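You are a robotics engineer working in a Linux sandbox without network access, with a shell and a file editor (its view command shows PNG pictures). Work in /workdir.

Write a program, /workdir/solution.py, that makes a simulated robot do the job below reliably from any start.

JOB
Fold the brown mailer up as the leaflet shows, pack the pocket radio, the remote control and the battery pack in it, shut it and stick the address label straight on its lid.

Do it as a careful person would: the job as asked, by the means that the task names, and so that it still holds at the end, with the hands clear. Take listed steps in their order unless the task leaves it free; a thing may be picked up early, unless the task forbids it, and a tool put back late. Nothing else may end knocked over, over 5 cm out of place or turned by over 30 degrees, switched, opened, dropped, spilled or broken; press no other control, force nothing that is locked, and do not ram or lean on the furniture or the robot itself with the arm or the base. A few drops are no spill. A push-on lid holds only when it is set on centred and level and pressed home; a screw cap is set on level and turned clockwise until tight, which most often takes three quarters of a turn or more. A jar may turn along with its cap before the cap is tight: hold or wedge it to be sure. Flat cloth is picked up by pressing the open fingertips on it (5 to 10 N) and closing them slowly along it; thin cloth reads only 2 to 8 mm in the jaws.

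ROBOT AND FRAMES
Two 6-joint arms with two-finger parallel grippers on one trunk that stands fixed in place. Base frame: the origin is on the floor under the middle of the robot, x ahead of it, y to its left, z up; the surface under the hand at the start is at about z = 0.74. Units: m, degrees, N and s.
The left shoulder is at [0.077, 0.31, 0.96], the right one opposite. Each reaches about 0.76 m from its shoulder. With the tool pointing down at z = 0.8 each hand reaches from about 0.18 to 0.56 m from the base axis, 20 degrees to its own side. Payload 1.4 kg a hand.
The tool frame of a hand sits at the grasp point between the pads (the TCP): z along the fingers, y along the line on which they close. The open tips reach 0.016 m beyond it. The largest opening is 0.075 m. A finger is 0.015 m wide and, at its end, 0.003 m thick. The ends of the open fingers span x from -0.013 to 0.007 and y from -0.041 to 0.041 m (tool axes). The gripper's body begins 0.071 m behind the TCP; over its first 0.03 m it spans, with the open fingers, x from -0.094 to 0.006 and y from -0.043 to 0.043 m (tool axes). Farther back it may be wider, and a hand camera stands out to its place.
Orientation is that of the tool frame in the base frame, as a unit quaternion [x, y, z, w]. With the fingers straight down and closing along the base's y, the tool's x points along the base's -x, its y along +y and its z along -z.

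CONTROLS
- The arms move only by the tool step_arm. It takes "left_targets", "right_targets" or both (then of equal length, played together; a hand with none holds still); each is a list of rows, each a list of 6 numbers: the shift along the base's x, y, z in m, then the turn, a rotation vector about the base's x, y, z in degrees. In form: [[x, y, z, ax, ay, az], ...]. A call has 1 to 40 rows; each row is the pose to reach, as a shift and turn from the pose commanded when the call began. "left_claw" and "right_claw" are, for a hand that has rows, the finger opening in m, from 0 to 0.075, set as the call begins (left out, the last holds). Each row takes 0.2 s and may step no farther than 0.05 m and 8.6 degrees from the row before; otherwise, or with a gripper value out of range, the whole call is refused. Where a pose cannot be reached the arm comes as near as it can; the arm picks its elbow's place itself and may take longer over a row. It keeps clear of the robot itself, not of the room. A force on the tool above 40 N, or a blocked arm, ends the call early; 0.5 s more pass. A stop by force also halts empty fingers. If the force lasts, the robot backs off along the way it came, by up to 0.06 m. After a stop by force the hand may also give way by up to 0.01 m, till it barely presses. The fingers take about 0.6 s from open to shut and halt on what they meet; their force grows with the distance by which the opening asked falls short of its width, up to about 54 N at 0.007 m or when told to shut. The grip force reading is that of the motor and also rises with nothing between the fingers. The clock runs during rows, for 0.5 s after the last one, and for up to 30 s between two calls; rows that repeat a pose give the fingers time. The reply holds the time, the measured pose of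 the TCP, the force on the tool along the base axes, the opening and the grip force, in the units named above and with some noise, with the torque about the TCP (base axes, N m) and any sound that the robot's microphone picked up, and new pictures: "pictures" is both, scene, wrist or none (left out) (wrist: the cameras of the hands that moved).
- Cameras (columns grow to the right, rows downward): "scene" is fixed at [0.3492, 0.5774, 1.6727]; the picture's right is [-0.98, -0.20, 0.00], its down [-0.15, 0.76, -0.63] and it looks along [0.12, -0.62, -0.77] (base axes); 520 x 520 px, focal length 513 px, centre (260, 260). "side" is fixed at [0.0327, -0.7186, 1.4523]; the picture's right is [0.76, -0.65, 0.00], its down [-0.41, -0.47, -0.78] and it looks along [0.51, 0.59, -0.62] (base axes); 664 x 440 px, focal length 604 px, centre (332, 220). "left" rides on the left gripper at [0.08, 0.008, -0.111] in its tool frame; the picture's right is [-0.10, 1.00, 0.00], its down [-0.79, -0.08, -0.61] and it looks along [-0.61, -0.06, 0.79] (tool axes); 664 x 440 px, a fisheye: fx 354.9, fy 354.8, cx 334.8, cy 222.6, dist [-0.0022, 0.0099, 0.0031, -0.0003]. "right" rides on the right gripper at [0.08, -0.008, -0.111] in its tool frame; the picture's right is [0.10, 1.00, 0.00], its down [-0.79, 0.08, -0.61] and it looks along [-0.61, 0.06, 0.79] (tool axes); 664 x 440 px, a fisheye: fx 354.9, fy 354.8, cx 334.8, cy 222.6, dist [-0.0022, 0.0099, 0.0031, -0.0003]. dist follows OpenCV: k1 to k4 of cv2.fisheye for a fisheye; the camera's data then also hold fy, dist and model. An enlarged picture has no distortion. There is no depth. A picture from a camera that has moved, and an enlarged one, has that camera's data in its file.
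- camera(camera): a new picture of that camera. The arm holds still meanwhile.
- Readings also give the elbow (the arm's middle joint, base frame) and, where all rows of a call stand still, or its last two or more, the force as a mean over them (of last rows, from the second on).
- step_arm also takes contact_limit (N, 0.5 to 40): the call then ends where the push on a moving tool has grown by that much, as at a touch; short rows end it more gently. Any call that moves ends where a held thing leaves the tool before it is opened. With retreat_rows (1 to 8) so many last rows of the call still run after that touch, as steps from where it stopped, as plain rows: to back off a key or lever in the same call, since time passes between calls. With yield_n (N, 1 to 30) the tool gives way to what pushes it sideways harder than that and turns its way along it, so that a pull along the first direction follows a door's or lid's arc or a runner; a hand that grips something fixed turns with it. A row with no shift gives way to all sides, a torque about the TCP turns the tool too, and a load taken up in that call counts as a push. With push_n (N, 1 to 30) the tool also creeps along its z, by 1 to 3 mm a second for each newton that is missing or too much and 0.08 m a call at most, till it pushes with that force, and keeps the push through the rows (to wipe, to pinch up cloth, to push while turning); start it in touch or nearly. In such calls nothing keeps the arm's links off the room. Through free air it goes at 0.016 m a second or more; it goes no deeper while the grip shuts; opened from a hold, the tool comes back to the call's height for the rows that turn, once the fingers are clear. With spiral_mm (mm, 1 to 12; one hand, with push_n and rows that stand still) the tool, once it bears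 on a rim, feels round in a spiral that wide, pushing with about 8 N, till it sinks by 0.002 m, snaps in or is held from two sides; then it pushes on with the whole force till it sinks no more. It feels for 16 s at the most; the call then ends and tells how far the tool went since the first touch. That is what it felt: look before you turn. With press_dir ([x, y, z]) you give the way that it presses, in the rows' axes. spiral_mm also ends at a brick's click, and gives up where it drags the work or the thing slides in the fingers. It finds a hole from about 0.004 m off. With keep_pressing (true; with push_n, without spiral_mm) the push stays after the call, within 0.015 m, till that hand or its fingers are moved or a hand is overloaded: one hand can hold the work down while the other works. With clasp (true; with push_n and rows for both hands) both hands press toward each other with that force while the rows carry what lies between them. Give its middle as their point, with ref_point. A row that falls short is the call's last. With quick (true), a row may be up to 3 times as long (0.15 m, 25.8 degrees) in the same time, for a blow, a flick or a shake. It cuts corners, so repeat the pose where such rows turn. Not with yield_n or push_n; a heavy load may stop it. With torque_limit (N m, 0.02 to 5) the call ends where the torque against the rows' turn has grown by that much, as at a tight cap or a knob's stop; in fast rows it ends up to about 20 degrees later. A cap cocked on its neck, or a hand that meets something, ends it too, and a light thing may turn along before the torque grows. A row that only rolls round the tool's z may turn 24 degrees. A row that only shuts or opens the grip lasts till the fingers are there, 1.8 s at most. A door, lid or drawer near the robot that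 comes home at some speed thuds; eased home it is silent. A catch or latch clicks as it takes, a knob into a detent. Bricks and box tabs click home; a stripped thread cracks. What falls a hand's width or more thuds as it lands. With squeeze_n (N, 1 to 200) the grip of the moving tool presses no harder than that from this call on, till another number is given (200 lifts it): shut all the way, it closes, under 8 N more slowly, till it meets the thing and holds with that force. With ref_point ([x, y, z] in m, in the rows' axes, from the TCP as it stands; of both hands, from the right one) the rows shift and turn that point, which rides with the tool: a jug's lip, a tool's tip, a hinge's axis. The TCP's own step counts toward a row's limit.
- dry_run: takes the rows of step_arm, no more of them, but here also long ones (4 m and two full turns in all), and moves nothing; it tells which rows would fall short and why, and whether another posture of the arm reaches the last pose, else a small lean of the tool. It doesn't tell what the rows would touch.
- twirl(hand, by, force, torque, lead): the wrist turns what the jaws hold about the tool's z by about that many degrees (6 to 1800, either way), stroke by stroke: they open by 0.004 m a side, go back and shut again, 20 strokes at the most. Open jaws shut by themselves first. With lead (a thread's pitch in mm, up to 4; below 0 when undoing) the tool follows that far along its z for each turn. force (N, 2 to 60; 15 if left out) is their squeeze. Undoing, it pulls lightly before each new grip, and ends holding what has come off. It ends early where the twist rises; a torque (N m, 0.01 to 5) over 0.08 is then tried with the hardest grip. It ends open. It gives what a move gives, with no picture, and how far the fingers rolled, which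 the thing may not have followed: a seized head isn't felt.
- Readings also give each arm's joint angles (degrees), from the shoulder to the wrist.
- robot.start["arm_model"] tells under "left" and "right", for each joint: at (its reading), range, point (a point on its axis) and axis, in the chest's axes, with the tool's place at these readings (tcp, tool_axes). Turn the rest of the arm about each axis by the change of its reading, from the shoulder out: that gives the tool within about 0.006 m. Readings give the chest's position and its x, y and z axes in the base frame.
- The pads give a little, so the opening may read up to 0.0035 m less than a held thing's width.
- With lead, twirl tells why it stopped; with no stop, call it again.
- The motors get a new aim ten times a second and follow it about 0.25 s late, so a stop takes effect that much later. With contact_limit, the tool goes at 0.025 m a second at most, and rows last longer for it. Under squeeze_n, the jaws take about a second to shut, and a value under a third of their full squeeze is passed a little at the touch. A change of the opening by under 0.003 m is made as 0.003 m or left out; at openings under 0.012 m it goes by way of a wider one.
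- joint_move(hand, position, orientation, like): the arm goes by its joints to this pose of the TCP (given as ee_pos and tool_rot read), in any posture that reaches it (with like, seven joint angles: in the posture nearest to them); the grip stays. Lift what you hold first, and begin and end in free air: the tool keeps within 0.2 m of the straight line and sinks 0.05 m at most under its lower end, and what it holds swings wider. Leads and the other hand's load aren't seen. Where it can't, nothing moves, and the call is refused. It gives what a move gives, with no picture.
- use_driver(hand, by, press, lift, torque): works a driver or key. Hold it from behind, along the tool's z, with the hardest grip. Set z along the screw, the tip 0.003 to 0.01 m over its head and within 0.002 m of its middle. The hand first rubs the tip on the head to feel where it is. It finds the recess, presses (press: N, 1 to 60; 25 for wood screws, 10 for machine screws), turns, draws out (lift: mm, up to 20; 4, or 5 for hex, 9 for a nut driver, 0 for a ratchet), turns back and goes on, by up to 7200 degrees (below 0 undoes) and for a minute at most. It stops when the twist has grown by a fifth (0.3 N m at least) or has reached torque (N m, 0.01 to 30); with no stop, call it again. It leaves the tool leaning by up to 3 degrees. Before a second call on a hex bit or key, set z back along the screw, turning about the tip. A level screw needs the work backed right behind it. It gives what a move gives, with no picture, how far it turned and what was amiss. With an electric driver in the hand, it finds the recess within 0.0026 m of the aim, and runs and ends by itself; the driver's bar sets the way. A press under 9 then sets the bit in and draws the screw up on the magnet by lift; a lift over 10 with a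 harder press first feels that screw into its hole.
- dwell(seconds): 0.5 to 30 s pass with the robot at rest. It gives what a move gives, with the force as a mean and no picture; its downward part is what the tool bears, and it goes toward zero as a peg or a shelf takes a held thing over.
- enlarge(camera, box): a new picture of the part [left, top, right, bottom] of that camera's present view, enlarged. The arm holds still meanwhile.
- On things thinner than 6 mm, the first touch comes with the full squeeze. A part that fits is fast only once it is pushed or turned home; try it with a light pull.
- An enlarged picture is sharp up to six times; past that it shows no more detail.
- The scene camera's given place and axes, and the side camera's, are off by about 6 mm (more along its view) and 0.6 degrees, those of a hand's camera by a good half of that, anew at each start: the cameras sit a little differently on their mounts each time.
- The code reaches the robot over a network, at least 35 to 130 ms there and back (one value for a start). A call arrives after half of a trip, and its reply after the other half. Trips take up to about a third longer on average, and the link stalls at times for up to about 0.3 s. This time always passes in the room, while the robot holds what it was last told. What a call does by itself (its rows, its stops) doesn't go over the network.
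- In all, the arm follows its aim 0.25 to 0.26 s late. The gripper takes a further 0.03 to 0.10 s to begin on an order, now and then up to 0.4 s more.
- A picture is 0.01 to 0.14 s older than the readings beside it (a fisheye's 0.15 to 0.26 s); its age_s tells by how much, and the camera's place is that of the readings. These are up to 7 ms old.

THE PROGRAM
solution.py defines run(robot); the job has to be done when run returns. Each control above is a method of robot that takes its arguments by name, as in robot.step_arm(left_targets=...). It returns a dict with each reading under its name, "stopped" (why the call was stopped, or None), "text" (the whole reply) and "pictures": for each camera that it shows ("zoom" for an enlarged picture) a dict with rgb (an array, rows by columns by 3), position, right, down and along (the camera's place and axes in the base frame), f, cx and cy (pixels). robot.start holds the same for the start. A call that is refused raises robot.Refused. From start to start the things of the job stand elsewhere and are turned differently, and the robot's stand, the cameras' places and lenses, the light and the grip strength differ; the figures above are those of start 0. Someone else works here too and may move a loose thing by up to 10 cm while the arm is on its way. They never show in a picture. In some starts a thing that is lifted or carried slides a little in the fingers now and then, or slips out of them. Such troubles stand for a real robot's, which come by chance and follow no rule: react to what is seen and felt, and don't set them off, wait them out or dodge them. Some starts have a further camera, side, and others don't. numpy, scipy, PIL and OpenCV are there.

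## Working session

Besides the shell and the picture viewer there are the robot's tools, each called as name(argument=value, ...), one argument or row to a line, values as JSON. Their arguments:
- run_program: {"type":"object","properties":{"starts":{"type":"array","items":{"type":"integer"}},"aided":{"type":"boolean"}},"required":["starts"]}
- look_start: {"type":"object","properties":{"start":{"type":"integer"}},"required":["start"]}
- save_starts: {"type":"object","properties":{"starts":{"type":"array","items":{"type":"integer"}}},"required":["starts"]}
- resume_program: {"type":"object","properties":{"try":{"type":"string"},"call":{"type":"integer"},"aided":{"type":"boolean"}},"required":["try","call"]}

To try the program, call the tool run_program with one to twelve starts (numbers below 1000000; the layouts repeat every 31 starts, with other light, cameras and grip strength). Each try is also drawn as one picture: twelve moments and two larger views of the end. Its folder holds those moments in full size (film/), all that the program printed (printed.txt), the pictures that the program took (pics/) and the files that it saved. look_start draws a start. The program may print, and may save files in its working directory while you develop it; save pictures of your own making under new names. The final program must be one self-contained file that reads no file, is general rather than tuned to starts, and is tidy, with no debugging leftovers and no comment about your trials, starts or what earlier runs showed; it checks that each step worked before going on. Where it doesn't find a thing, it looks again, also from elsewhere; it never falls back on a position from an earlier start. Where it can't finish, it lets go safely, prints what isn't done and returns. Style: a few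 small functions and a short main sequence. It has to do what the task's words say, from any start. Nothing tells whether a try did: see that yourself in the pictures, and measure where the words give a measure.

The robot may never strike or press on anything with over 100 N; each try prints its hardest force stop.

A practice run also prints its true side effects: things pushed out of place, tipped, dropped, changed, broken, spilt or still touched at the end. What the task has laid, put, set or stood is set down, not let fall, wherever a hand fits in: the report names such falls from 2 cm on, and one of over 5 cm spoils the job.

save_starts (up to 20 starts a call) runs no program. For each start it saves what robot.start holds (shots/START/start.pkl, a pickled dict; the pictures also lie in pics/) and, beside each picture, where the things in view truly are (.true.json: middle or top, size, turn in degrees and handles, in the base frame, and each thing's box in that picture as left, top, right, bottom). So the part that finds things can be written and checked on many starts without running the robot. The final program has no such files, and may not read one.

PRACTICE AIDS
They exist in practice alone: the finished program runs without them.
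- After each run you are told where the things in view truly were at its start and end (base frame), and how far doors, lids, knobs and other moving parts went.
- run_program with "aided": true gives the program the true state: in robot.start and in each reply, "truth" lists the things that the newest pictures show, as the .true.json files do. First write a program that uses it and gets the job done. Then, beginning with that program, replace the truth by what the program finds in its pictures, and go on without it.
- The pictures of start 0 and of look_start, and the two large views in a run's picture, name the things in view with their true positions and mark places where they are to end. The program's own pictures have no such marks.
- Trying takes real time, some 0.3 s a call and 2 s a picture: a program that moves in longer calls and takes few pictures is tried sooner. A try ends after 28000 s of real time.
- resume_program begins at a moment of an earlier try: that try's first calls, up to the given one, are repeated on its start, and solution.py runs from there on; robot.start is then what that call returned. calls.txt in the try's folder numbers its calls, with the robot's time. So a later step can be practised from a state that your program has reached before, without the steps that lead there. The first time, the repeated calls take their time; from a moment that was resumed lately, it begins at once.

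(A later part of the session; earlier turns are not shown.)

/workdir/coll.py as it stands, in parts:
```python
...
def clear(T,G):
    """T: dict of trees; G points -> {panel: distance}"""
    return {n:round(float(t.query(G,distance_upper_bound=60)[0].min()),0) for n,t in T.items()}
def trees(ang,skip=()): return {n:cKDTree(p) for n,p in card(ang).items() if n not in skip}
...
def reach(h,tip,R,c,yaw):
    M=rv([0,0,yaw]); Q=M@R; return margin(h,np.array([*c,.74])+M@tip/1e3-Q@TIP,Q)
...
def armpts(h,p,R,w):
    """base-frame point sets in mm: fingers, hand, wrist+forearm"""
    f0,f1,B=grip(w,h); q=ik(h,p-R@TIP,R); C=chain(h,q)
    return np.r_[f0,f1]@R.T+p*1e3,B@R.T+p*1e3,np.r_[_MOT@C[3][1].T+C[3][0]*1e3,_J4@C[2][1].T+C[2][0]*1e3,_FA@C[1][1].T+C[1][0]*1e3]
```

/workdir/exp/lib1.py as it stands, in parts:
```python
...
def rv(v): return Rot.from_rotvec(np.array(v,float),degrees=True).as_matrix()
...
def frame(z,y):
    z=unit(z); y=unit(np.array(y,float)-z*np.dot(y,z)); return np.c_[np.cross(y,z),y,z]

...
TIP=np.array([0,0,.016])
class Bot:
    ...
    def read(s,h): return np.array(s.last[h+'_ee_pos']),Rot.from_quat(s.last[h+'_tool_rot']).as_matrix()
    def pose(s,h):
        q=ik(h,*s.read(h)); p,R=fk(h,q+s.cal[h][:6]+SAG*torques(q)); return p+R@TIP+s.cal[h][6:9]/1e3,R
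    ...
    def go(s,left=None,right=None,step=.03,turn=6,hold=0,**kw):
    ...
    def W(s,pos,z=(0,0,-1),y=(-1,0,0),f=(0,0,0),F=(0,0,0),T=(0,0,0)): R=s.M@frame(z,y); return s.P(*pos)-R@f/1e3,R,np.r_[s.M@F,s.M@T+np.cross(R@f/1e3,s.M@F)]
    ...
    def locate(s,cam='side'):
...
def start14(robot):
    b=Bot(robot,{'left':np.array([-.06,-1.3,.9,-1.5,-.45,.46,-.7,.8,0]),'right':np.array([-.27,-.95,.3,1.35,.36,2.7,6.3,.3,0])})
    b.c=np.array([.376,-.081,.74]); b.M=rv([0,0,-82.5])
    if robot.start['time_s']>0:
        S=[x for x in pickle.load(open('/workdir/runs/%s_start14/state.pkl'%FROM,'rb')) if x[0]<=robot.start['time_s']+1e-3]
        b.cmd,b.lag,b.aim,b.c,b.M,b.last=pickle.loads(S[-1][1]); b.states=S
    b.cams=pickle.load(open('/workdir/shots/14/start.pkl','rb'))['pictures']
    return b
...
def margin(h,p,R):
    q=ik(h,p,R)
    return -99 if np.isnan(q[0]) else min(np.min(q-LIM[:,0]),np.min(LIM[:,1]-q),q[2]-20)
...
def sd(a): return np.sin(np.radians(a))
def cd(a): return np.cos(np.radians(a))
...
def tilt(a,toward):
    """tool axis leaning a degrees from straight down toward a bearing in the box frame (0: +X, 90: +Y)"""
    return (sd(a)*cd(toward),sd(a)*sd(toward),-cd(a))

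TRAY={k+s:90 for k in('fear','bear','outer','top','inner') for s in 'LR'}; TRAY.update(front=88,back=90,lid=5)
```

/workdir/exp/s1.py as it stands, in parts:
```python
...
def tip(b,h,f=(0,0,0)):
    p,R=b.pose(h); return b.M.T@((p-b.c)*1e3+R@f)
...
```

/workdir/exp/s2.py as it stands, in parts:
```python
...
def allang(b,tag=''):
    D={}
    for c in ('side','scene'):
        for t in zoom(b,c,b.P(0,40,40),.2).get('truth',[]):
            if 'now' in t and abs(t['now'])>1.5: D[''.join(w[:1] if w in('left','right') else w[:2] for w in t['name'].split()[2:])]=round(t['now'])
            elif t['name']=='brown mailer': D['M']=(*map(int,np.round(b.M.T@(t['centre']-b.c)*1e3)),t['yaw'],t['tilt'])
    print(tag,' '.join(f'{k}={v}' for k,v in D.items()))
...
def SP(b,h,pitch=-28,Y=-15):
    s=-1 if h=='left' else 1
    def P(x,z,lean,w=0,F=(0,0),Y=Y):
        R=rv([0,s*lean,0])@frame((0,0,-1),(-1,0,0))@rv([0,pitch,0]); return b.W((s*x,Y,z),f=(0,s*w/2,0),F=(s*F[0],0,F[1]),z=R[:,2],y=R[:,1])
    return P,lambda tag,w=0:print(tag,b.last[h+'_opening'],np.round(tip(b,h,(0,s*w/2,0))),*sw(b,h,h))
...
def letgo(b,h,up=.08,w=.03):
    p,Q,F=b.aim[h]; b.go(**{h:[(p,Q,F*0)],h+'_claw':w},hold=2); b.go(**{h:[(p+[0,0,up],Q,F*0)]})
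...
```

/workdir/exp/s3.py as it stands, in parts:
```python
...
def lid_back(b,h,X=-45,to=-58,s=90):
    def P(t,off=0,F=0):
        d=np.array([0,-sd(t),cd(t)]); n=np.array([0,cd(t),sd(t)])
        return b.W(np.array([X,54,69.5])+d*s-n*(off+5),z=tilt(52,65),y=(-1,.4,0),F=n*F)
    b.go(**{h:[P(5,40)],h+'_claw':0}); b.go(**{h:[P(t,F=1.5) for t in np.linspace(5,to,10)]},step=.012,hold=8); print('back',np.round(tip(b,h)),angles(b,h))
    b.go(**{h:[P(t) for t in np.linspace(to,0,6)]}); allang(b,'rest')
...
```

```bash
cd /workdir; cat > /tmp/p.py <<'E'
import sys; sys.path.insert(0,'/workdir')
from coll import *
def lidpt(t,X,s,m): return np.array([X,54,69.5])+s*np.array([0,-sd(t),cd(t)])+m*np.array([0,-cd(t),-sd(t)])
for lid in (5,-11):
 T=trees(dict(TRAY,lid=lid))
 for cx,cy,yaw in ((.40,0,-90),(.40,0,-80),(.40,0,-70),(.40,-.06,-80)):
  M=rv([0,0,yaw]); c=np.array([cx,cy,.74]); o=''
  for pitch,roll,Y in ((-15,0,0),(-15,8,4),(-15,12,7),(-15,16,10),(-25,12,7)):
    Q=M@rv([roll,0,0])@frame((0,0,-1),(0,1,0))@rv([0,pitch,0]); m=99; mg=99; ff=99
    for w,z0 in ((46,10),(62,28)):
      for z in (z0,50,75,100):
        p=c+M@([0,Y,z0]+rv([roll,0,0])@[0,0,z-z0])/1e3; mg=min(mg,margin('left',p-Q@TIP,Q))
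        if mg<0: continue
        G=armpts('left',p,Q,w)
        m=min(m,*[min(v for k,v in clear(T,(g-c*1e3)@M).items()) for g in G[1:]]); ff=min(ff,min(v for k,v in clear(T,(G[0]-c*1e3)@M).items() if k!='base'))
    o+=f' ({pitch},{roll}):{m:.0f}/{ff:.0f}/{mg:.0f}'
  print(lid,cx,cy,yaw,o)
def PW(sg,t,ph,p,s=71,d=44,out=0):
    dl=np.array([0,-sd(t),cd(t)]); m=np.array([0,-cd(t),-sd(t)]); w=np.array([sg,0,0])*cd(ph)+m*sd(ph)
    z=-(dl*cd(p)+w*sd(p)); x=w*cd(p)-dl*sd(p)
    return np.array([sg*87.3,54,69.5])+s*dl+d*w-z*out,frame(z,np.cross(z,x))
for cx,cy,yaw in ((.40,0,-90),(.425,0,-90),(.40,0,-80),(.40,-.06,-80),(.40,.06,-90),(.38,0,-90)):
  print(cx,cy,yaw,[[ [round(min(reach(h,*PW(sg,t,0,p,out=o),(cx,cy),yaw) for o in (0,60))) for h,sg in(('left',-1),('right',1))] for t in (-11,0)] for p in (28,34)])
E
python3 /tmp/p.py
```

```text
5 0.4 0 -90  (-15,0):0/0/35 (-15,8):0/4/47 (-15,12):1/5/52 (-15,16):1/3/58 (-25,12):1/4/64
5 0.4 0 -80  (-15,0):0/0/38 (-15,8):1/4/47 (-15,12):1/5/52 (-15,16):1/3/56 (-25,12):1/4/65
5 0.4 0 -70  (-15,0):0/0/40 (-15,8):0/4/47 (-15,12):2/5/50 (-15,16):1/3/54 (-25,12):2/4/66
5 0.4 -0.06 -80  (-15,0):0/0/30 (-15,8):1/4/40 (-15,12):2/5/45 (-15,16):1/3/49 (-25,12):2/4/61
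-11 0.4 0 -90  (-15,0):1/6/35 (-15,8):6/7/47 (-15,12):2/5/52 (-15,16):1/3/58 (-25,12):2/4/64
-11 0.4 0 -80  (-15,0):1/6/38 (-15,8):6/7/47 (-15,12):2/5/52 (-15,16):1/3/56 (-25,12):2/4/65
-11 0.4 0 -70  (-15,0):8/6/40 (-15,8):6/7/47 (-15,12):2/5/50 (-15,16):1/3/54 (-25,12):2/4/66
-11 0.4 -0.06 -80  (-15,0):6/6/30 (-15,8):6/7/40 (-15,12):2/5/45 (-15,16):1/3/49 (-25,12):2/4/61
0.4 0 -90 [[[-5, -5], [20, 20]], [[-1, -1], [22, 22]]]
0.425 0 -90 [[[-99, -99], [16, 16]], [[-13, -13], [18, 18]]]
0.4 0 -80 [[[11, -99], [29, 8]], [[15, -99], [33, 8]]]
0.4 -0.06 -80 [[[14, -99], [32, 5]], [[20, -99], [38, 3]]]
0.4 0.06 -90 [[[-8, -6], [16, 22]], [[-6, 2], [16, 27]]]
0.38 0 -90 [[[1, 1], [22, 22]], [[4, 4], [24, 24]]]
```

```bash
cd /workdir; cat >> exp/s3.py <<'E'

def pack(b,xy,yaw,width,goal,pitch,zrel=0,roll=0,proll=4,turn=0):
    h='left'; y=np.array([cd(yaw),sd(yaw),0]); R0=frame((0,0,-1),y); R=rv(R0[:,0]*-roll)@R0@rv([0,pitch,0]); Z=np.zeros(6); p=np.array([*xy,.74]); up=np.array([0,0,1e-3]); low=2+6*abs(sd(pitch))+(width/2+10)*sd(roll)
    b.go(left=[(p+up*130,R,Z),(p+up*30,R,Z)],left_claw=min(75,width+20)/1e3); b.go(left=[(p+up*low,R,Z)],step=.008)
    r=b.go(left=[(p+up*low,R,Z)],left_claw=0,squeeze_n=30,hold=4); print('grip',r['left_opening'],np.round((b.pose(h)[0]-p)*1e3,1),R[:,2].round(2))
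    Q=rv([proll,0,0])@frame((0,0,-1),(0,1,0))@rv([0,pitch,0]); z0=zrel+5+6*abs(sd(pitch))+(width/2+4)*sd(proll)
    P=lambda z,dx=0,dy=0:b.W((goal[0]+dx,goal[1]-(z-z0)*sd(proll)+dy,z),z=Q[:,2],y=Q[:,1])
    r=b.go(left=[(p+up*115,R,Z),P(115,-190,-40),P(115,-30,-30),P(105),P(z0+12)],left_claw=(width-8)/1e3); r=b.go(left=[P(z0)],step=.005,left_claw=(width-8)/1e3); print('place',r['left_opening'],np.round(tip(b,h),1),np.round(r['left_ft_force']))
    b.go(left=[P(z0)],left_claw=(width+8)/1e3,hold=2); b.go(left=[P(105),P(115,-30,-30),P(115,-190,-40)],step=.025); allang(b)
def wings(b,t0,t1=49,t2=29,top=96,p=28,s=71,d=44,cx=.425):
    def P(sg,t,ph,out=0,k=0,up=0,X=0):
        dl=np.array([0,-sd(t),cd(t)]); m=np.array([0,-cd(t),-sd(t)]); w=np.array([sg,0,0])*cd(ph)+m*sd(ph)
        z=-(dl*cd(p)+w*sd(p)); x=w*cd(p)-dl*sd(p)
        return b.W(np.array([sg*(87.3+X),54,69.5])+(s+up)*dl+d*w-z*out,z=z,y=np.cross(z,x),F=(0,0,-1.5*k),T=k*(-sg*dl*.2*np.radians(.47*ph)+np.array([.18*np.radians(.47*t),0,0])))
    both=lambda f,**k:b.go(left=f(-1),right=f(1),**k)
    show=lambda tag:(print(tag,np.round(tip(b,'left')),np.round(tip(b,'right')),b.last['left_opening'],b.last['right_opening'],end=' '),allang(b))
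    b.c=b.c+b.M[:,1]*-s*sd(t0)/1e3; b.ang=dict(TRAY,lid=0)
    both(lambda sg:[P(sg,0,0,60,X=40),P(sg,0,0,60)],left_claw=.04,right_claw=.04); both(lambda sg:[P(sg,0,0)],step=.015)
    both(lambda sg:[P(sg,0,0)],left_claw=0,right_claw=0,squeeze_n=200,hold=3); show('pinch'); del b.ang
    b.c[:2]=cx,0; b.M=rv([0,0,-90])
    both(lambda sg:[P(sg,3,a,k=1) for a in np.linspace(0,top,9)],hold=1); show('fold')
    both(lambda sg:[P(sg,t,top,k=1) for t in np.linspace(3,t1,10)],step=.008,hold=12); show(t1)
    both(lambda sg:[P(sg,t,90) for t in np.linspace(t1,t2,5)],step=.008); b.ang=dict(TRAY,lid=t2,wingL=88,wingR=88)
    both(lambda sg:[P(sg,t2,88)],left_claw=.024,right_claw=.024,hold=2); both(lambda sg:[P(sg,t2,88,40),P(sg,t2,88,40,X=70)],step=.015); show('rest')
E
cat > exp/e38.py <<'E'
FROM='074'
def run(robot):
    b=start14(robot); W=b.W; P,show=SP(b,'right'); b.ang=dict(TRAY)
    b.go(right=[W((250,-30,200),z=tilt(20,170),y=(-1,0,0)),P(95,120,0),P(95,34,0)],right_claw=.035); b.go(right=[P(95,34,0),P(95,34,0,F=(0,-8))],right_claw=0,squeeze_n=200,hold=3); del b.ang
    lid_back(b,'left',to=-30); b.ang=dict(TRAY,lid=-11); b.go(left=[W((-200,-30,200),z=tilt(20,10),y=(-1,0,0))])
    b.c=np.array([.395,-.01,.74]); b.M=rv([0,0,-83]); b.go(right=[P(95,34,0)],step=.015)
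    letgo(b,'right',.09); b.go(right=[W((270,-30,200),z=tilt(20,170),y=(-1,0,0))]); b.locate()
    pack(b,(.462,.275),-116+90,38,(-10,0),-15)
    pack(b,(.336,.222),-84+90,54,(-10,2),-15,16)
    pack(b,(.545,.192),-96+90,30,(-10,2),-15,32,roll=15)
    b.go(left=[W((-220,-10,200),z=tilt(25,10),y=(0,1,0))],right=[W((220,-10,200),z=tilt(25,170),y=(0,-1,0))]); b.locate()
    b.M=b.M@rv([0,0,-3]); wings(b,-11)
E
./mk e38 330
```

```text
run 498 n=18 rhand:flap=5@14 rhand:lid=10@16 rhand:wingR=12@17
run 498 n=6 rfing:fearR=2@0 rfing:outerR=1@0 rfing:topR=1@0 rfing:innerR=1@0 rhand:lid=12@0 rhand:wingR=12@0
run 500 n=5 rfing:front=0@0 rfing:fearR=2@3 rfing:topR=0@3 rfing:innerR=0@3 rfing:outerR=1@4
pack 474 n=4 lfing:table=2@3
pack 475 n=5 lfing:table=2@0
pack 478 n=3 larm:flap=13@2 lhand:front=8@2
pack 479 n=3 lhand:front=8@0 larm:flap=13@0
pack 474 n=4 lfing:table=2@3
pack 475 n=5 lfing:table=2@0
pack 478 n=3 larm:flap=14@2
pack 479 n=3 larm:flap=14@0
pack 474 n=3 lfing:table=2@2
wings 489 n=4 lfing:wingL=2@0 rfing:wingR=2@0
wings 494 n=3 lfing:flap=2@0 rfing:flap=2@0
dry ok 61 calls
```

resume_program(
  try="runs/074_start14",
  call=330,
  aided=true,
)

```text
start 14: the program ran to its end; ended at 480 s after 61 calls; force stops 0; side effects: none; picture: runs/084_start14/film.png
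truly, at the start (base frame, m): brown mailer middle [0.376, -0.081, 0.741], turned -82.0 degrees; pocket radio middle [0.334, 0.216, 0.748], turned -82.0 degrees; brown mailer inside top [0.38, -0.08, 0.743], turned -82.0 degrees; remote control middle [0.462, 0.275, 0.748], turned -116.0 degrees; battery pack middle [0.545, 0.192, 0.748], turned -96.0 degrees; address label middle [0.449, -0.428, 0.815], turned -71.0 degrees; brown mailer front wall middle [0.289, -0.093, 0.741], turned to 0.0 degrees (shut 90.0, open 0.0); brown mailer right front ear middle [0.306, -0.21, 0.741], turned to -0.0 degrees (shut 90.0, open 0.0); brown mailer right outer wall middle [0.393, -0.212, 0.741], turned to -0.0 degrees (shut 90.0, open 0.0); brown mailer left front ear middle [0.274, 0.025, 0.741], turned to -0.0 degrees (shut 90.0, open 0.0); brown mailer right wall top middle [0.398, -0.249, 0.741], turned to 0.0 degrees (shut 90.0, open 0.0); brown mailer back wall middle [0.463, -0.069, 0.741], turned to -0.0 degrees (shut 90.0, open 0.0); brown mailer left outer wall middle [0.358, 0.05, 0.741], turned to -0.0 degrees (shut 90.0, open 0.0); brown mailer right back ear middle [0.477, -0.187, 0.741], turned to 0.0 degrees (shut 90.0, open 0.0); brown mailer right inner wall middle [0.403, -0.286, 0.741], turned to 0.0 degrees (shut 90.0, open 0.0); brown mailer left wall top middle [0.353, 0.087, 0.741], turned to 0.0 degrees (shut 90.0, open 0.0)
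truly, at the end (base frame, m): brown mailer middle [0.428, 0.001, 0.741], turned -90.0 degrees; pocket radio middle [0.431, 0.011, 0.766], turned -91.0 degrees; brown mailer inside top [0.432, 0.001, 0.743], turned -90.0 degrees; remote control middle [0.425, 0.013, 0.751], turned -90.0 degrees; battery pack middle [0.566, 0.188, 0.748], turned -98.0 degrees; address label middle [0.449, -0.428, 0.815], turned -71.0 degrees; brown mailer right lid wing middle [0.433, -0.088, 0.843], turned to 86.2 degrees (shut 90.0, open 0.0); brown mailer left lid wing middle [0.432, 0.089, 0.842], turned to 86.3 degrees (shut 90.0, open 0.0); brown mailer right wall top middle [0.428, -0.094, 0.81], turned to 85.4 degrees (shut 90.0, open 0.0); brown mailer left wall top middle [0.427, 0.096, 0.809], turned to 92.3 degrees (shut 90.0, open 0.0); brown mailer right front ear middle [0.398, -0.094, 0.774], turned to 89.5 degrees (shut 90.0, open 0.0); brown mailer right outer wall middle [0.428, -0.098, 0.776], turned to 89.6 degrees (shut 90.0, open 0.0); brown mailer left outer wall middle [0.427, 0.099, 0.776], turned to 89.6 degrees (shut 90.0, open 0.0); brown mailer right inner wall middle [0.428, -0.091, 0.777], turned to 94.0 degrees (shut 90.0, open 0.0); brown mailer left inner wall middle [0.427, 0.092, 0.776], turned to 87.1 degrees (shut 90.0, open 0.0); brown mailer tuck flap middle [0.413, 0.001, 0.927], turned to 0.2 degrees (shut 90.0, open 0.0)
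truly, parts that move: brown mailer front wall turns from 90 (shut) to 0 (open) degrees: 0 at the start, 0 to 89.4 on the way, 89.4 at the end; brown mailer right front ear turns from 90 (shut) to 0 (open) degrees: -0 at the start, -0 to 89.5 on the way, 89.5 at the end; brown mailer right outer wall turns from 90 (shut) to 0 (open) degrees: -0 at the start, -0 to 90 on the way, 89.6 at the end; brown mailer left front ear turns from 90 (shut) to 0 (open) degrees: -0 at the start, -0 to 89.5 on the way, 89.5 at the end; brown mailer right wall top turns from 90 (shut) to 0 (open) degrees: 0 at the start, 0 to 85.6 on the way, 85.4 at the end; brown mailer back wall turns from 90 (shut) to 0 (open) degrees: -0 at the start, -0 to 89.2 on the way, 89 at the end; brown mailer left outer wall turns from 90 (shut) to 0 (open) degrees: -0 at the start, -0 to 89.6 on the way, 89.6 at the end; brown mailer right back ear turns from 90 (shut) to 0 (open) degrees: 0 at the start, 0 to 89.5 on the way, 89.5 at the end
back [-45.  88. 143.] rinwa=95 rouwa=90 rwato=86 rbaea=90 li=-18 frwa=89 lwato=92 bawa=86
rest M=(-2, 1, 1, -92.0, 0) rinwa=95 rouwa=90 rwato=86 li=-3 frwa=89 lwato=92 bawa=88
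grip 0.0372 [-0.7  0.1  1.5] [-0.11 -0.23 -0.97]
place 0.0372 [-11.5  -1.1   7. ] [-1.  2.  1.]
 M=(-1, -3, 1, -82.0, 0) lwato=92 louwa=90 frwa=89 li=-3 rwato=85 bawa=89 linwa=87 lbaea=90
grip 0.0535 [-0.4  0.6  1.9] [ 0.03 -0.26 -0.97]
place 0.0535 [-11.4   0.7  22.2] [-0. -0.  2.]
 M=(-1, -3, 1, -82.0, 0) lwato=92 louwa=90 frwa=89 li=-3 rwato=85 bawa=89 linwa=87 lbaea=90
grip 0.0006 [ 6.2 -0.6 14.3] [ 0.22 -0.28 -0.93]
place 0.0216 [-9.7  1.1 39.7] [-0. -0.  1.]
 M=(-1, -3, 1, -82.0, 0) lwato=92 louwa=90 frwa=89 li=-3 rwato=85 bawa=89 linwa=87 lbaea=90
pinch [-130.   52.  141.] [131.  51. 140.] 0.002 0.002  M=(-1, -8, 4, -84.0, 2) rwato=85 lwato=92 rbaea=90 rouwa=90 rinwa=94 louwa=90 li=3 lbaea=90 linwa=87
fold [-84.   8. 139.] [ 82.   6. 138.] 0.002 0.002  M=(-1, 0, 1, -89.0, 0) rliwi=96 lliwi=96 rwato=85 lwato=92 li=4 rinwa=94 rouwa=90 linwa=87 louwa=90
49 [-82. -27.  85.] [ 83. -28.  82.] 0.002 0.002  M=(0, 3, 1, -90.0, 0) rliwi=95 lliwi=97 rwato=85 lwato=92 lfrea=90 rinwa=94 rouwa=90 louwa=90 frwa=89 li=48 linwa=87
rest [-159.  -52.  133.] [160. -53. 132.] 0.0238 0.0238  M=(-1, 3, 1, -90.0, 0) rliwi=86 lliwi=86 rwato=85 lwato=92 rouwa=90 louwa=90 rinwa=94 li=28 frwa=89 linwa=87
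```

View /workdir/runs/084_start14/film.png

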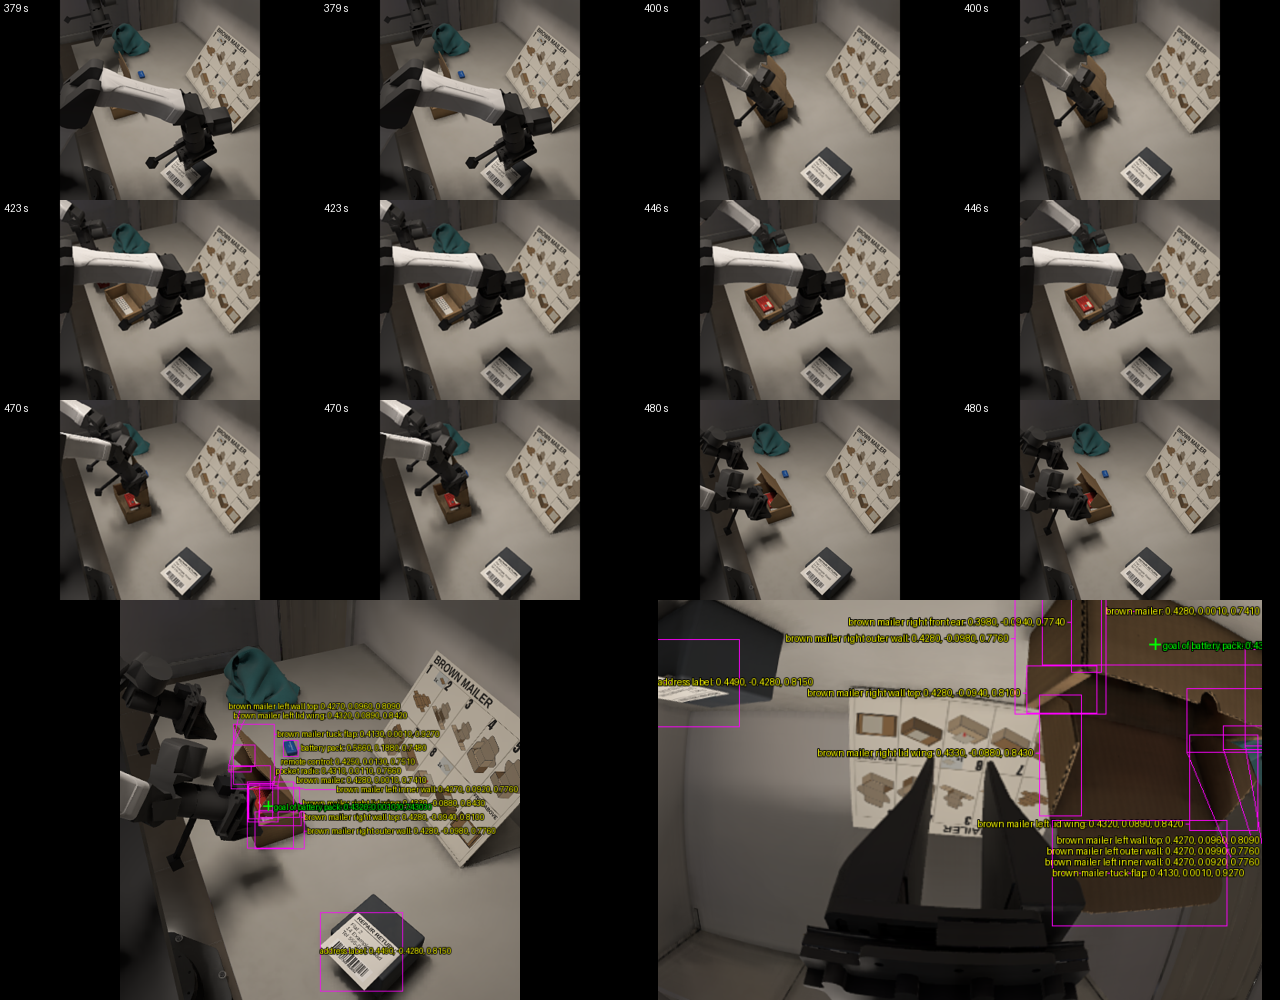

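```bash
cd /workdir; tail -5 runs/084_start14/calls.txt | cut -c1-100
```

```text
387 476.7 s step_arm
388 477.9 s step_arm
389 480.0 s step_arm
390 480.1 s enlarge
391 480.2 s enlarge
```

```bash
cd /workdir; cat >> exp/s3.py <<'E'
def flap(b,h,t0=28,X=10,d=47):
    o='left' if h=='right' else 'right'; sg=1 if h=='right' else -1; W=b.W; D=np.zeros(3)
    def H(sg,pitch,roll=0): R=rv([roll,0,0])@frame((0,0,-1),(0,-sg,0))@rv([0,pitch,0]); return dict(z=R[:,2],y=R[:,1])
    def P(t,ph,off=0,k=0,rest=24):
        a=t+ph; u=np.array([0,-sd(a),cd(a)]); n=np.array([0,cd(a),sd(a)]); N=.35*np.radians(.47*ph+2)/(d/1e3)
        Ml=.36*np.radians(min(t-rest,.47*t+2)); Tt=(N*(d+105*cd(ph))/1e3-Ml)/(.105*max(.3,sd(ph))); Tt=np.clip(Tt,-N,N)
        return W(lidpt(t,sg*X,105,0)+u*d+n*(4+off)+D,F=k*(-n*N-u*Tt),**H(sg,-35,8))
    def show(tag): print(tag,np.round(tip(b,h)),np.round(D),np.round(tip(b,o)),end=' '); allang(b)
    b.ang=dict(TRAY,lid=t0,wingL=88,wingR=88)
    b.go(**{h:[W((sg*200,-30,190),z=tilt(45,90+sg*65),y=(-.7,-sg*.7,0)),W((sg*130,0,240),**H(sg,-35,8)),P(t0,0,25)],h+'_claw':0,o:[W((-sg*200,-20,170),z=tilt(45,90-sg*65),y=(-.7,sg*.7,0)),W((-sg*200,50,140),**H(-sg,-35))],o+'_claw':0}); del b.ang
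    b.go(**{h:[P(t,ph,0,1) for t,ph in ((t0,0),(38,5),(50,10),(60,16),(70,20),(80,23),(85,24))]},step=.008,hold=10); show('down'); b.ang=dict(TRAY,lid=80,flap=20,wingL=88,wingR=88)
    b.go(**{o:[W((-sg*60,80,110),**H(-sg,-35)),W((sg*(X+5),75,85),**H(-sg,-30))]})
    b.go(**{o:[W((sg*(X+5),72,52),**H(-sg,-30)),W((sg*(X+5),61,52),**H(-sg,-30))]},step=.01); show('stop')
    p,Q,F=b.aim[o]
    for seg in (((80,30),(76,40)),((70,55),(62,70)),((55,85),(50,98)),((48,106),(47,114)),((54,114),(61,112))):
        way=[P(t,ph,0,1,44) for t,ph in seg]; b.ang=dict(TRAY,lid=seg[-1][0],flap=seg[-1][1],wingL=88,wingR=88)
        b.go(**{h:way,o:[(p,Q,np.r_[-b.M[:,1]*(way[-1][2][:3]@b.M[:,1]),0,0,0])]},step=.005,hold=1)
        D+=.7*(b.M.T@(way[-1][0]-b.pose(h)[0])*1e3-D); show(seg[-1])
    b.go(**{h:[P(61,112,22)],o:[(p,Q,F*0)]},step=.008,hold=5); show('rest')
E
cat > exp/e39.py <<'E'
FROM='084'
def run(robot):
    b=start14(robot); b.locate(); flap(b,'right')
E
./mk e39 389
```

```text
flap 507 n=6 lfing:back=1@5 lfing:lid=1@5
flap 511 n=4 lfing:back=1@0 lfing:lid=1@0 rfing:flap=1@0
flap 511 n=6 lfing:back=1@0 lfing:lid=1@0
flap 511 n=5 lfing:back=1@0 lfing:lid=1@0 lhand:lid=8@0
flap 511 n=4 lfing:back=1@0 lfing:lid=1@0 lhand:lid=5@0
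flap 511 n=7 lfing:back=1@0 lfing:lid=1@0
flap 513 n=8 lfing:back=1@0 lfing:lid=1@0
dry ok 28 calls
```

```bash
cd /workdir; python3 - <<'E'
s=open('exp/s3.py').read()
s=s.replace("W((sg*(X+5),75,85),**H(-sg,-30))]})\n    b.go(**{o:[W((sg*(X+5),72,52),**H(-sg,-30)),W((sg*(X+5),61,52),**H(-sg,-30))]},step=.01); show('stop')\n    p,Q,F=b.aim[o]\n    for seg in (((80","W((sg*(X+5),75,85),**H(-sg,-35,-6))]})\n    b.go(**{o:[W((sg*(X+5),72,52),**H(-sg,-35,-6)),W((sg*(X+5),59,52),**H(-sg,-35,-6))]},step=.01); show('stop')\n    p,Q,F=b.aim[o]\n    for seg in (((80")
open('exp/s3.py','w').write(s)
E
./mk e39 389
```

```text
flap 507 n=6 lfing:back=1@5 lfing:lid=1@5
flap 511 n=4 lfing:back=1@0 lfing:lid=1@0 rfing:flap=1@0
flap 511 n=6 lfing:back=1@0 lfing:lid=1@0
flap 511 n=5 lfing:back=1@0 lfing:lid=1@0 lhand:lid=12@0
flap 511 n=4 lfing:back=1@0 lfing:lid=1@0 lhand:lid=9@0
flap 511 n=7 lfing:back=1@0 lfing:lid=1@0
flap 513 n=8 lfing:back=1@0 lfing:lid=1@0
dry ok 28 calls
```

resume_program(
  try="runs/084_start14",
  call=389,
  aided=true,
)

```text
start 14: the program ran to its end; ended at 509 s after 28 calls; force stops 0; side effects: ml box lid is still touched; picture: runs/085_start14/film.png
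truly, at the start (base frame, m): brown mailer middle [0.376, -0.081, 0.741], turned -82.0 degrees; pocket radio middle [0.334, 0.216, 0.748], turned -82.0 degrees; brown mailer inside top [0.38, -0.08, 0.743], turned -82.0 degrees; remote control middle [0.462, 0.275, 0.748], turned -116.0 degrees; battery pack middle [0.545, 0.192, 0.748], turned -96.0 degrees; address label middle [0.449, -0.428, 0.815], turned -71.0 degrees; brown mailer front wall middle [0.289, -0.093, 0.741], turned to 0.0 degrees (shut 90.0, open 0.0); brown mailer right front ear middle [0.306, -0.21, 0.741], turned to -0.0 degrees (shut 90.0, open 0.0); brown mailer right outer wall middle [0.393, -0.212, 0.741], turned to -0.0 degrees (shut 90.0, open 0.0); brown mailer left front ear middle [0.274, 0.025, 0.741], turned to -0.0 degrees (shut 90.0, open 0.0); brown mailer right wall top middle [0.398, -0.249, 0.741], turned to 0.0 degrees (shut 90.0, open 0.0); brown mailer back wall middle [0.463, -0.069, 0.741], turned to -0.0 degrees (shut 90.0, open 0.0); brown mailer left outer wall middle [0.358, 0.05, 0.741], turned to -0.0 degrees (shut 90.0, open 0.0); brown mailer right back ear middle [0.477, -0.187, 0.741], turned to 0.0 degrees (shut 90.0, open 0.0); brown mailer right inner wall middle [0.403, -0.286, 0.741], turned to 0.0 degrees (shut 90.0, open 0.0); brown mailer left wall top middle [0.353, 0.087, 0.741], turned to 0.0 degrees (shut 90.0, open 0.0)
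truly, at the end (base frame, m): brown mailer middle [0.352, -0.002, 0.741], turned -94.0 degrees; pocket radio middle [0.328, 0.009, 0.761], turned -94.0 degrees; brown mailer inside top [0.356, -0.002, 0.743], turned -94.0 degrees; remote control middle [0.36, 0.01, 0.751], turned -94.0 degrees; battery pack middle [0.566, 0.188, 0.748], turned -98.0 degrees; address label middle [0.449, -0.428, 0.815], turned -71.0 degrees; brown mailer lid middle [0.352, -0.002, 0.81], turned to 88.1 degrees (shut 90.0, open 0.0); brown mailer front wall middle [0.298, 0.002, 0.775], turned to 89.5 degrees (shut 90.0, open 0.0); brown mailer tuck flap middle [0.269, 0.003, 0.811], turned to 1.0 degrees (shut 90.0, open 0.0); brown mailer back wall middle [0.405, -0.006, 0.776], turned to 91.1 degrees (shut 90.0, open 0.0); brown mailer right wall top middle [0.345, -0.097, 0.81], turned to 85.4 degrees (shut 90.0, open 0.0); brown mailer right lid wing middle [0.346, -0.089, 0.785], turned to 89.1 degrees (shut 90.0, open 0.0); brown mailer right inner wall middle [0.346, -0.093, 0.777], turned to 94.0 degrees (shut 90.0, open 0.0); brown mailer left lid wing middle [0.358, 0.085, 0.785], turned to 89.0 degrees (shut 90.0, open 0.0); brown mailer left wall top middle [0.358, 0.093, 0.809], turned to 92.2 degrees (shut 90.0, open 0.0); brown mailer right outer wall middle [0.345, -0.1, 0.776], turned to 89.6 degrees (shut 90.0, open 0.0)
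truly, parts that move: brown mailer front wall turns from 90 (shut) to 0 (open) degrees: 0 at the start, 0 to 89.5 on the way, 89.5 at the end; brown mailer right front ear turns from 90 (shut) to 0 (open) degrees: -0 at the start, -0 to -0 on the way, -0 at the end; brown mailer right outer wall turns from 90 (shut) to 0 (open) degrees: -0 at the start, -0 to 90 on the way, 89.6 at the end; brown mailer left front ear turns from 90 (shut) to 0 (open) degrees: -0 at the start, -0 to -0 on the way, -0 at the end; brown mailer right wall top turns from 90 (shut) to 0 (open) degrees: 0 at the start, 0 to 85.6 on the way, 85.4 at the end; brown mailer back wall turns from 90 (shut) to 0 (open) degrees: -0 at the start, -0 to 91.1 on the way, 91.1 at the end; brown mailer left outer wall turns from 90 (shut) to 0 (open) degrees: -0 at the start, -0 to 89.6 on the way, 89.6 at the end; brown mailer right back ear turns from 90 (shut) to 0 (open) degrees: 0 at the start, 0 to 0 on the way, 0 at the end
down [  7. -97.  68.] [0. 0. 0.] [-199.   49.  139.]  M=(0, -7, 26, -90.0, 27) tufl=3 frwa=89 li=87 rwato=85 rliwi=89 rinwa=94 rouwa=90 bawa=91 lliwi=89 lwato=92
stop [  8. -97.  67.] [0. 0. 0.] [14. 57. 47.]  M=(0, -7, 26, -90.0, 27) tufl=2 bawa=91 frwa=89 li=88 rwato=85 rliwi=89 rinwa=94 rouwa=90 lliwi=89 lwato=92 linwa=87
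(76, 40) [ 14. -87.  77.] [-3. -4.  0.] [17. 47. 45.]  M=(1, -6, 22, -90.0, 23) bawa=91 tufl=2 li=85 frwa=89 rwato=85 rliwi=89 rinwa=94 rouwa=90 lliwi=89 louwa=90 linwa=87
(62, 70) [ 14. -67.  93.] [ -5. -10.  -2.] [17. 44. 44.]  M=(2, -9, 22, -88.0, 22) bawa=91 li=80 frwa=89 rwato=85 rliwi=89 rinwa=94 rouwa=90 lliwi=89 lwato=92
(50, 98) [ 12. -38. 103.] [ -7. -22.  -4.] [18. 35. 44.]  M=(3, -24, 1, -89.0, 0) bawa=91 li=71 rliwi=89 frwa=90 rwato=85 rinwa=94 lliwi=89 rouwa=90 lwato=92
(47, 114) [ 11. -34. 100.] [ -8. -28.  -5.] [20. 25. 45.]  M=(3, -33, 1, -90.0, 0) bawa=91 li=69 rliwi=89 rwato=85 frwa=90 rinwa=94 rouwa=90 lliwi=89 lwato=92
(61, 112) [  0. -28.  93.] [ -1. -42. -18.] [20. 25. 45.]  M=(3, -33, 1, -90.0, 0) li=70 bawa=91 frwa=90 rliwi=89 rwato=85 lliwi=89 rinwa=94 lwato=92 rouwa=90
rest [ -2. -88.  78.] [ -1. -42. -18.] [20. 57. 52.]  M=(2, -76, 1, -94.0, 0) li=88 frwa=90 bawa=91 rwato=85 rliwi=89 rinwa=94 lliwi=89 lwato=92 rouwa=90
```

```bash
cd /workdir; cat >> exp/s3.py <<'E'
def flap(b,h,t0=28,X=10,d=47):
    o='left' if h=='right' else 'right'; sg=1 if h=='right' else -1; W=b.W; D=np.zeros(3)
    def H(sg,pitch,roll=0): R=rv([roll,0,0])@frame((0,0,-1),(0,-sg,0))@rv([0,pitch,0]); return dict(z=R[:,2],y=R[:,1])
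    def P(t,ph,off=0,k=0,rest=44):
        a=t+ph; u=np.array([0,-sd(a),cd(a)]); n=np.array([0,cd(a),sd(a)]); N=.35*np.radians(.47*ph+2)/(d/1e3)
        Ml=.36*np.radians(min(t-rest,.47*t+2)); Tt=(N*(d+105*cd(ph))/1e3-Ml)/(.105*max(.3,sd(ph))); Tt=np.clip(Tt,-N,N)
        return W(lidpt(t,sg*X,105,0)+u*d+n*(4+off)+D,F=k*(-n*N-u*Tt),**H(sg,-35,8))
    def L(t,off=0,F=0): return W(lidpt(t,sg*X,88,-4-off),F=(0,0,-F),**H(sg,-35,np.interp(t,[28,60],[0,8])))
    def show(tag): print(tag,np.round(tip(b,h)),np.round(D),np.round(tip(b,o)),end=' '); allang(b)
    b.ang=dict(TRAY,lid=t0,wingL=88,wingR=88)
    b.go(**{h:[W((sg*200,-30,190),z=tilt(45,90+sg*65),y=(-.7,-sg*.7,0)),W((sg*130,40,200),**H(sg,-35,0)),L(t0,22)],h+'_claw':0,o:[W((-sg*200,-20,170),z=tilt(45,90-sg*65),y=(-.7,sg*.7,0)),W((-sg*200,50,140),**H(-sg,-35))],o+'_claw':0}); del b.ang
    b.go(**{h:[L(t,0,max(0,t-28)/20) for t in (28,38,50,60,70,80,87)]},step=.008,hold=10); show('down'); b.ang=dict(TRAY,lid=47,wingL=88,wingR=88)
    b.go(**{h:[L(t) for t in (75,60,45)]+[L(45,15),P(47,0,15)]},step=.012); show('up'); b.locate()
    b.go(**{o:[W((-sg*60,85,110),**H(-sg,-35)),W((sg*(X+5),78,85),**H(-sg,-35,-6))]})
    b.go(**{o:[W((sg*(X+5),72,44),**H(-sg,-35,-6)),W((sg*(X+5),59,44),**H(-sg,-35,-6))]},step=.01); show('stop')
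    p,Q,F=b.aim[o]
    for seg in (((50,0),(62,8),(72,16)),((77,28),(76,40)),((70,55),(62,70)),((55,85),(50,98)),((48,106),(47,114)),((54,114),(61,112))):
        way=[P(t,ph,0,1,44) for t,ph in seg]; b.ang=dict(TRAY,lid=seg[-1][0],flap=seg[-1][1],wingL=88,wingR=88)
        b.go(**{h:way,o:[(p,Q,np.r_[-b.M[:,1]*(way[-1][2][:3]@b.M[:,1]),0,0,0])]},step=.005,hold=1); show(seg[-1])
    b.go(**{h:[P(61,112,22)],o:[(p,Q,F*0)]},step=.008,hold=5); show('rest')
E
./mk e39 389
```

```text
flap 524 n=22 rhand:flap=11@21
flap 526 n=14 rfing:lid=0@1 rfing:flap=0@0 rhand:lid=7@0 rhand:flap=0@0
flap 528 n=7 lhand:lid=3@6 lfing:back=1@6 lfing:lid=1@6
flap 532 n=21 lfing:back=1@0 lfing:lid=1@0 rfing:flap=2@19
flap 532 n=8 lfing:back=1@0 lfing:lid=1@0 rfing:flap=2@6
flap 532 n=6 lfing:back=1@0 lfing:lid=1@0 rfing:flap=1@0
flap 532 n=7 lfing:back=1@0 lfing:lid=1@0 lhand:lid=6@0 rfing:flap=0@5
flap 532 n=5 lfing:back=1@0 lfing:lid=1@0 lhand:lid=3@0 LR=27@3 rfing:flap=1@3
flap 532 n=7 lfing:back=1@0 lfing:lid=1@0 rfing:lid=1@0 rfing:flap=0@0 LR=28@0
flap 533 n=8 lfing:back=1@0 lfing:lid=1@0
dry ok 36 calls
```

```bash
cd /workdir; python3 - <<'E'
s=open('exp/s3.py').read()
i=s.rindex('def flap'); t=s[i:]
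t=t.replace("X+5","X-8").replace("72,44)","72,50)").replace("59,44)","58,50)").replace("-35,-6)","-38,-9)").replace("((55,85),(50,98)),((48,106),(47,114)),((54,114)","((57,85),(52,98)),((50,106),(50,114)),((55,114)").replace("X=10","X=8")
open('exp/s3.py','w').write(s[:i]+t)
E
./mk e39 389
```

```text
flap 524 n=22 rhand:flap=11@21
flap 526 n=14 rfing:lid=0@1 rfing:flap=0@0 rhand:lid=7@0 rhand:flap=0@0
flap 528 n=6 lfing:back=0@5 lfing:lid=1@5 lhand:lid=8@5
flap 532 n=21 lfing:back=0@0 lfing:lid=1@0 rfing:flap=1@19
flap 532 n=8 lfing:back=0@0 lfing:lid=1@0 rfing:flap=1@6
flap 532 n=6 lfing:back=0@0 lfing:lid=1@0 rfing:flap=1@0
flap 532 n=7 lfing:back=0@0 lfing:lid=1@0 rfing:flap=1@5
flap 532 n=5 lfing:back=0@0 lfing:lid=1@0 lhand:lid=11@0 rfing:flap=1@3
flap 532 n=6 lfing:back=0@0 lfing:lid=1@0 rfing:lid=0@3 rfing:flap=0@0
flap 533 n=8 lfing:back=0@0 lfing:lid=1@0
dry ok 36 calls
```

resume_program(
  try="runs/084_start14",
  call=389,
  aided=true,
)

```text
start 14: the program ran to its end; ended at 516 s after 36 calls; force stops 0; side effects: ml box lid is still touched; picture: runs/086_start14/film.png
truly, at the start (base frame, m): brown mailer middle [0.376, -0.081, 0.741], turned -82.0 degrees; pocket radio middle [0.334, 0.216, 0.748], turned -82.0 degrees; brown mailer inside top [0.38, -0.08, 0.743], turned -82.0 degrees; remote control middle [0.462, 0.275, 0.748], turned -116.0 degrees; battery pack middle [0.545, 0.192, 0.748], turned -96.0 degrees; address label middle [0.449, -0.428, 0.815], turned -71.0 degrees; brown mailer front wall middle [0.289, -0.093, 0.741], turned to 0.0 degrees (shut 90.0, open 0.0); brown mailer right front ear middle [0.306, -0.21, 0.741], turned to -0.0 degrees (shut 90.0, open 0.0); brown mailer right outer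 wall middle [0.393, -0.212, 0.741], turned to -0.0 degrees (shut 90.0, open 0.0); brown mailer left front ear middle [0.274, 0.025, 0.741], turned to -0.0 degrees (shut 90.0, open 0.0); brown mailer right wall top middle [0.398, -0.249, 0.741], turned to 0.0 degrees (shut 90.0, open 0.0); brown mailer back wall middle [0.463, -0.069, 0.741], turned to -0.0 degrees (shut 90.0, open 0.0); brown mailer left outer wall middle [0.358, 0.05, 0.741], turned to -0.0 degrees (shut 90.0, open 0.0); brown mailer right back ear middle [0.477, -0.187, 0.741], turned to 0.0 degrees (shut 90.0, open 0.0); brown mailer right inner wall middle [0.403, -0.286, 0.741], turned to 0.0 degrees (shut 90.0, open 0.0); brown mailer left wall top middle [0.353, 0.087, 0.741], turned to 0.0 degrees (shut 90.0, open 0.0)
truly, at the end (base frame, m): brown mailer middle [0.381, -0.005, 0.741], turned -92.0 degrees; brown mailer inside top [0.385, -0.005, 0.743], turned -92.0 degrees; remote control middle [0.381, 0.007, 0.751], turned -92.0 degrees; battery pack middle [0.566, 0.188, 0.748], turned -98.0 degrees; address label middle [0.449, -0.428, 0.815], turned -71.0 degrees; brown mailer lid middle [0.382, -0.005, 0.818], turned to 79.1 degrees (shut 90.0, open 0.0); brown mailer back wall middle [0.435, -0.006, 0.776], turned to 91.1 degrees (shut 90.0, open 0.0); brown mailer tuck flap middle [0.301, -0.002, 0.832], turned to 1.2 degrees (shut 90.0, open 0.0); brown mailer front wall middle [0.327, -0.003, 0.775], turned to 89.5 degrees (shut 90.0, open 0.0); brown mailer right lid wing middle [0.376, -0.092, 0.794], turned to 88.9 degrees (shut 90.0, open 0.0); brown mailer right wall top middle [0.379, -0.1, 0.81], turned to 85.4 degrees (shut 90.0, open 0.0); brown mailer left lid wing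 middle [0.381, 0.083, 0.794], turned to 88.9 degrees (shut 90.0, open 0.0); brown mailer left wall top middle [0.384, 0.091, 0.809], turned to 92.2 degrees (shut 90.0, open 0.0); brown mailer right inner wall middle [0.379, -0.096, 0.777], turned to 94.0 degrees (shut 90.0, open 0.0); brown mailer right front ear middle [0.348, -0.099, 0.774], turned to 89.5 degrees (shut 90.0, open 0.0); brown mailer right outer wall middle [0.378, -0.103, 0.776], turned to 89.6 degrees (shut 90.0, open 0.0)
truly, parts that move: brown mailer front wall turns from 90 (shut) to 0 (open) degrees: 0 at the start, 0 to 89.5 on the way, 89.5 at the end; brown mailer right front ear turns from 90 (shut) to 0 (open) degrees: -0 at the start, -0 to 89.5 on the way, 89.5 at the end; brown mailer right outer wall turns from 90 (shut) to 0 (open) degrees: -0 at the start, -0 to 89.6 on the way, 89.6 at the end; brown mailer left front ear turns from 90 (shut) to 0 (open) degrees: -0 at the start, -0 to 89.5 on the way, 89.5 at the end; brown mailer right wall top turns from 90 (shut) to 0 (open) degrees: 0 at the start, 0 to 85.4 on the way, 85.4 at the end; brown mailer back wall turns from 90 (shut) to 0 (open) degrees: -0 at the start, -0 to 91.1 on the way, 91.1 at the end; brown mailer left outer wall turns from 90 (shut) to 0 (open) degrees: -0 at the start, -0 to 89.6 on the way, 89.6 at the end; brown mailer right back ear turns from 90 (shut) to 0 (open) degrees: 0 at the start, 0 to 0 on the way, 0 at the end
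down [  3. -22.  84.] [0. 0. 0.] [-199.   48.  139.]  M=(0, -5, 1, -91.0, 0) li=82 frwa=89 rwato=85 rliwi=89 bawa=91 rinwa=94 rfrea=90 rouwa=90 lliwi=89 lwato=92
up [  7. -43. 188.] [0. 0. 0.] [-199.   48.  139.]  M=(2, -9, 1, -92.0, 0) li=57 rliwi=88 lwato=92 rwato=85 lliwi=88 frwa=89 louwa=90 linwa=87 rinwa=94 rfrea=90
stop [  7. -34. 187.] [0. 0. 0.] [ 0. 58. 48.]  M=(0, -2, 1, -92.0, 0) bawa=91 li=57 lliwi=88 linwa=87 lwato=92 louwa=90 frwa=89 rliwi=88 rinwa=94
(72, 16) [  7. -90. 108.] [0. 0. 0.] [ 0. 58. 48.]  M=(0, -2, 2, -92.0, 0) tufl=2 bawa=91 li=76 frwa=89 lliwi=89 linwa=87 lwato=92 louwa=90 rliwi=89 rinwa=94
(76, 40) [ 10. -84.  79.] [0. 0. 0.] [ 1. 54. 48.]  M=(1, -4, 1, -92.0, 0) tufl=2 bawa=91 li=88 frwa=90 lliwi=89 linwa=87 lwato=92 louwa=90 rfrea=90 rwato=85
(62, 70) [ 11. -56.  94.] [0. 0. 0.] [ 3. 46. 48.]  M=(4, -12, 1, -90.0, 0) bawa=91 li=79 frwa=90 lliwi=89 rliwi=89 rwato=85 linwa=87 lwato=92 louwa=90
(52, 98) [ 14. -27. 101.] [0. 0. 0.] [ 4. 38. 48.]  M=(5, -19, 1, -90.0, 0) bawa=91 li=69 rliwi=89 frwa=90 rwato=85 lliwi=89 linwa=87 lwato=92 rinwa=94
(50, 114) [ 18. -12.  99.] [0. 0. 0.] [ 5. 31. 48.]  M=(5, -27, 1, -90.0, 0) bawa=91 li=68 rliwi=89 rwato=85 frwa=90 lliwi=89 rinwa=94 linwa=87 lwato=92
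(61, 112) [11. -8. 90.] [0. 0. 0.] [ 5. 31. 47.]  M=(5, -27, 1, -90.0, 0) li=68 bawa=91 rliwi=89 rwato=85 frwa=90 rinwa=94 lliwi=89 linwa=87 lwato=92
rest [  1. -53.  89.] [0. 0. 0.] [ 3. 54. 52.]  M=(5, -38, 1, -92.0, 0) li=79 bawa=91 frwa=90 rliwi=89 rwato=85 lliwi=89 lwato=92 rinwa=94 rfrea=90
```

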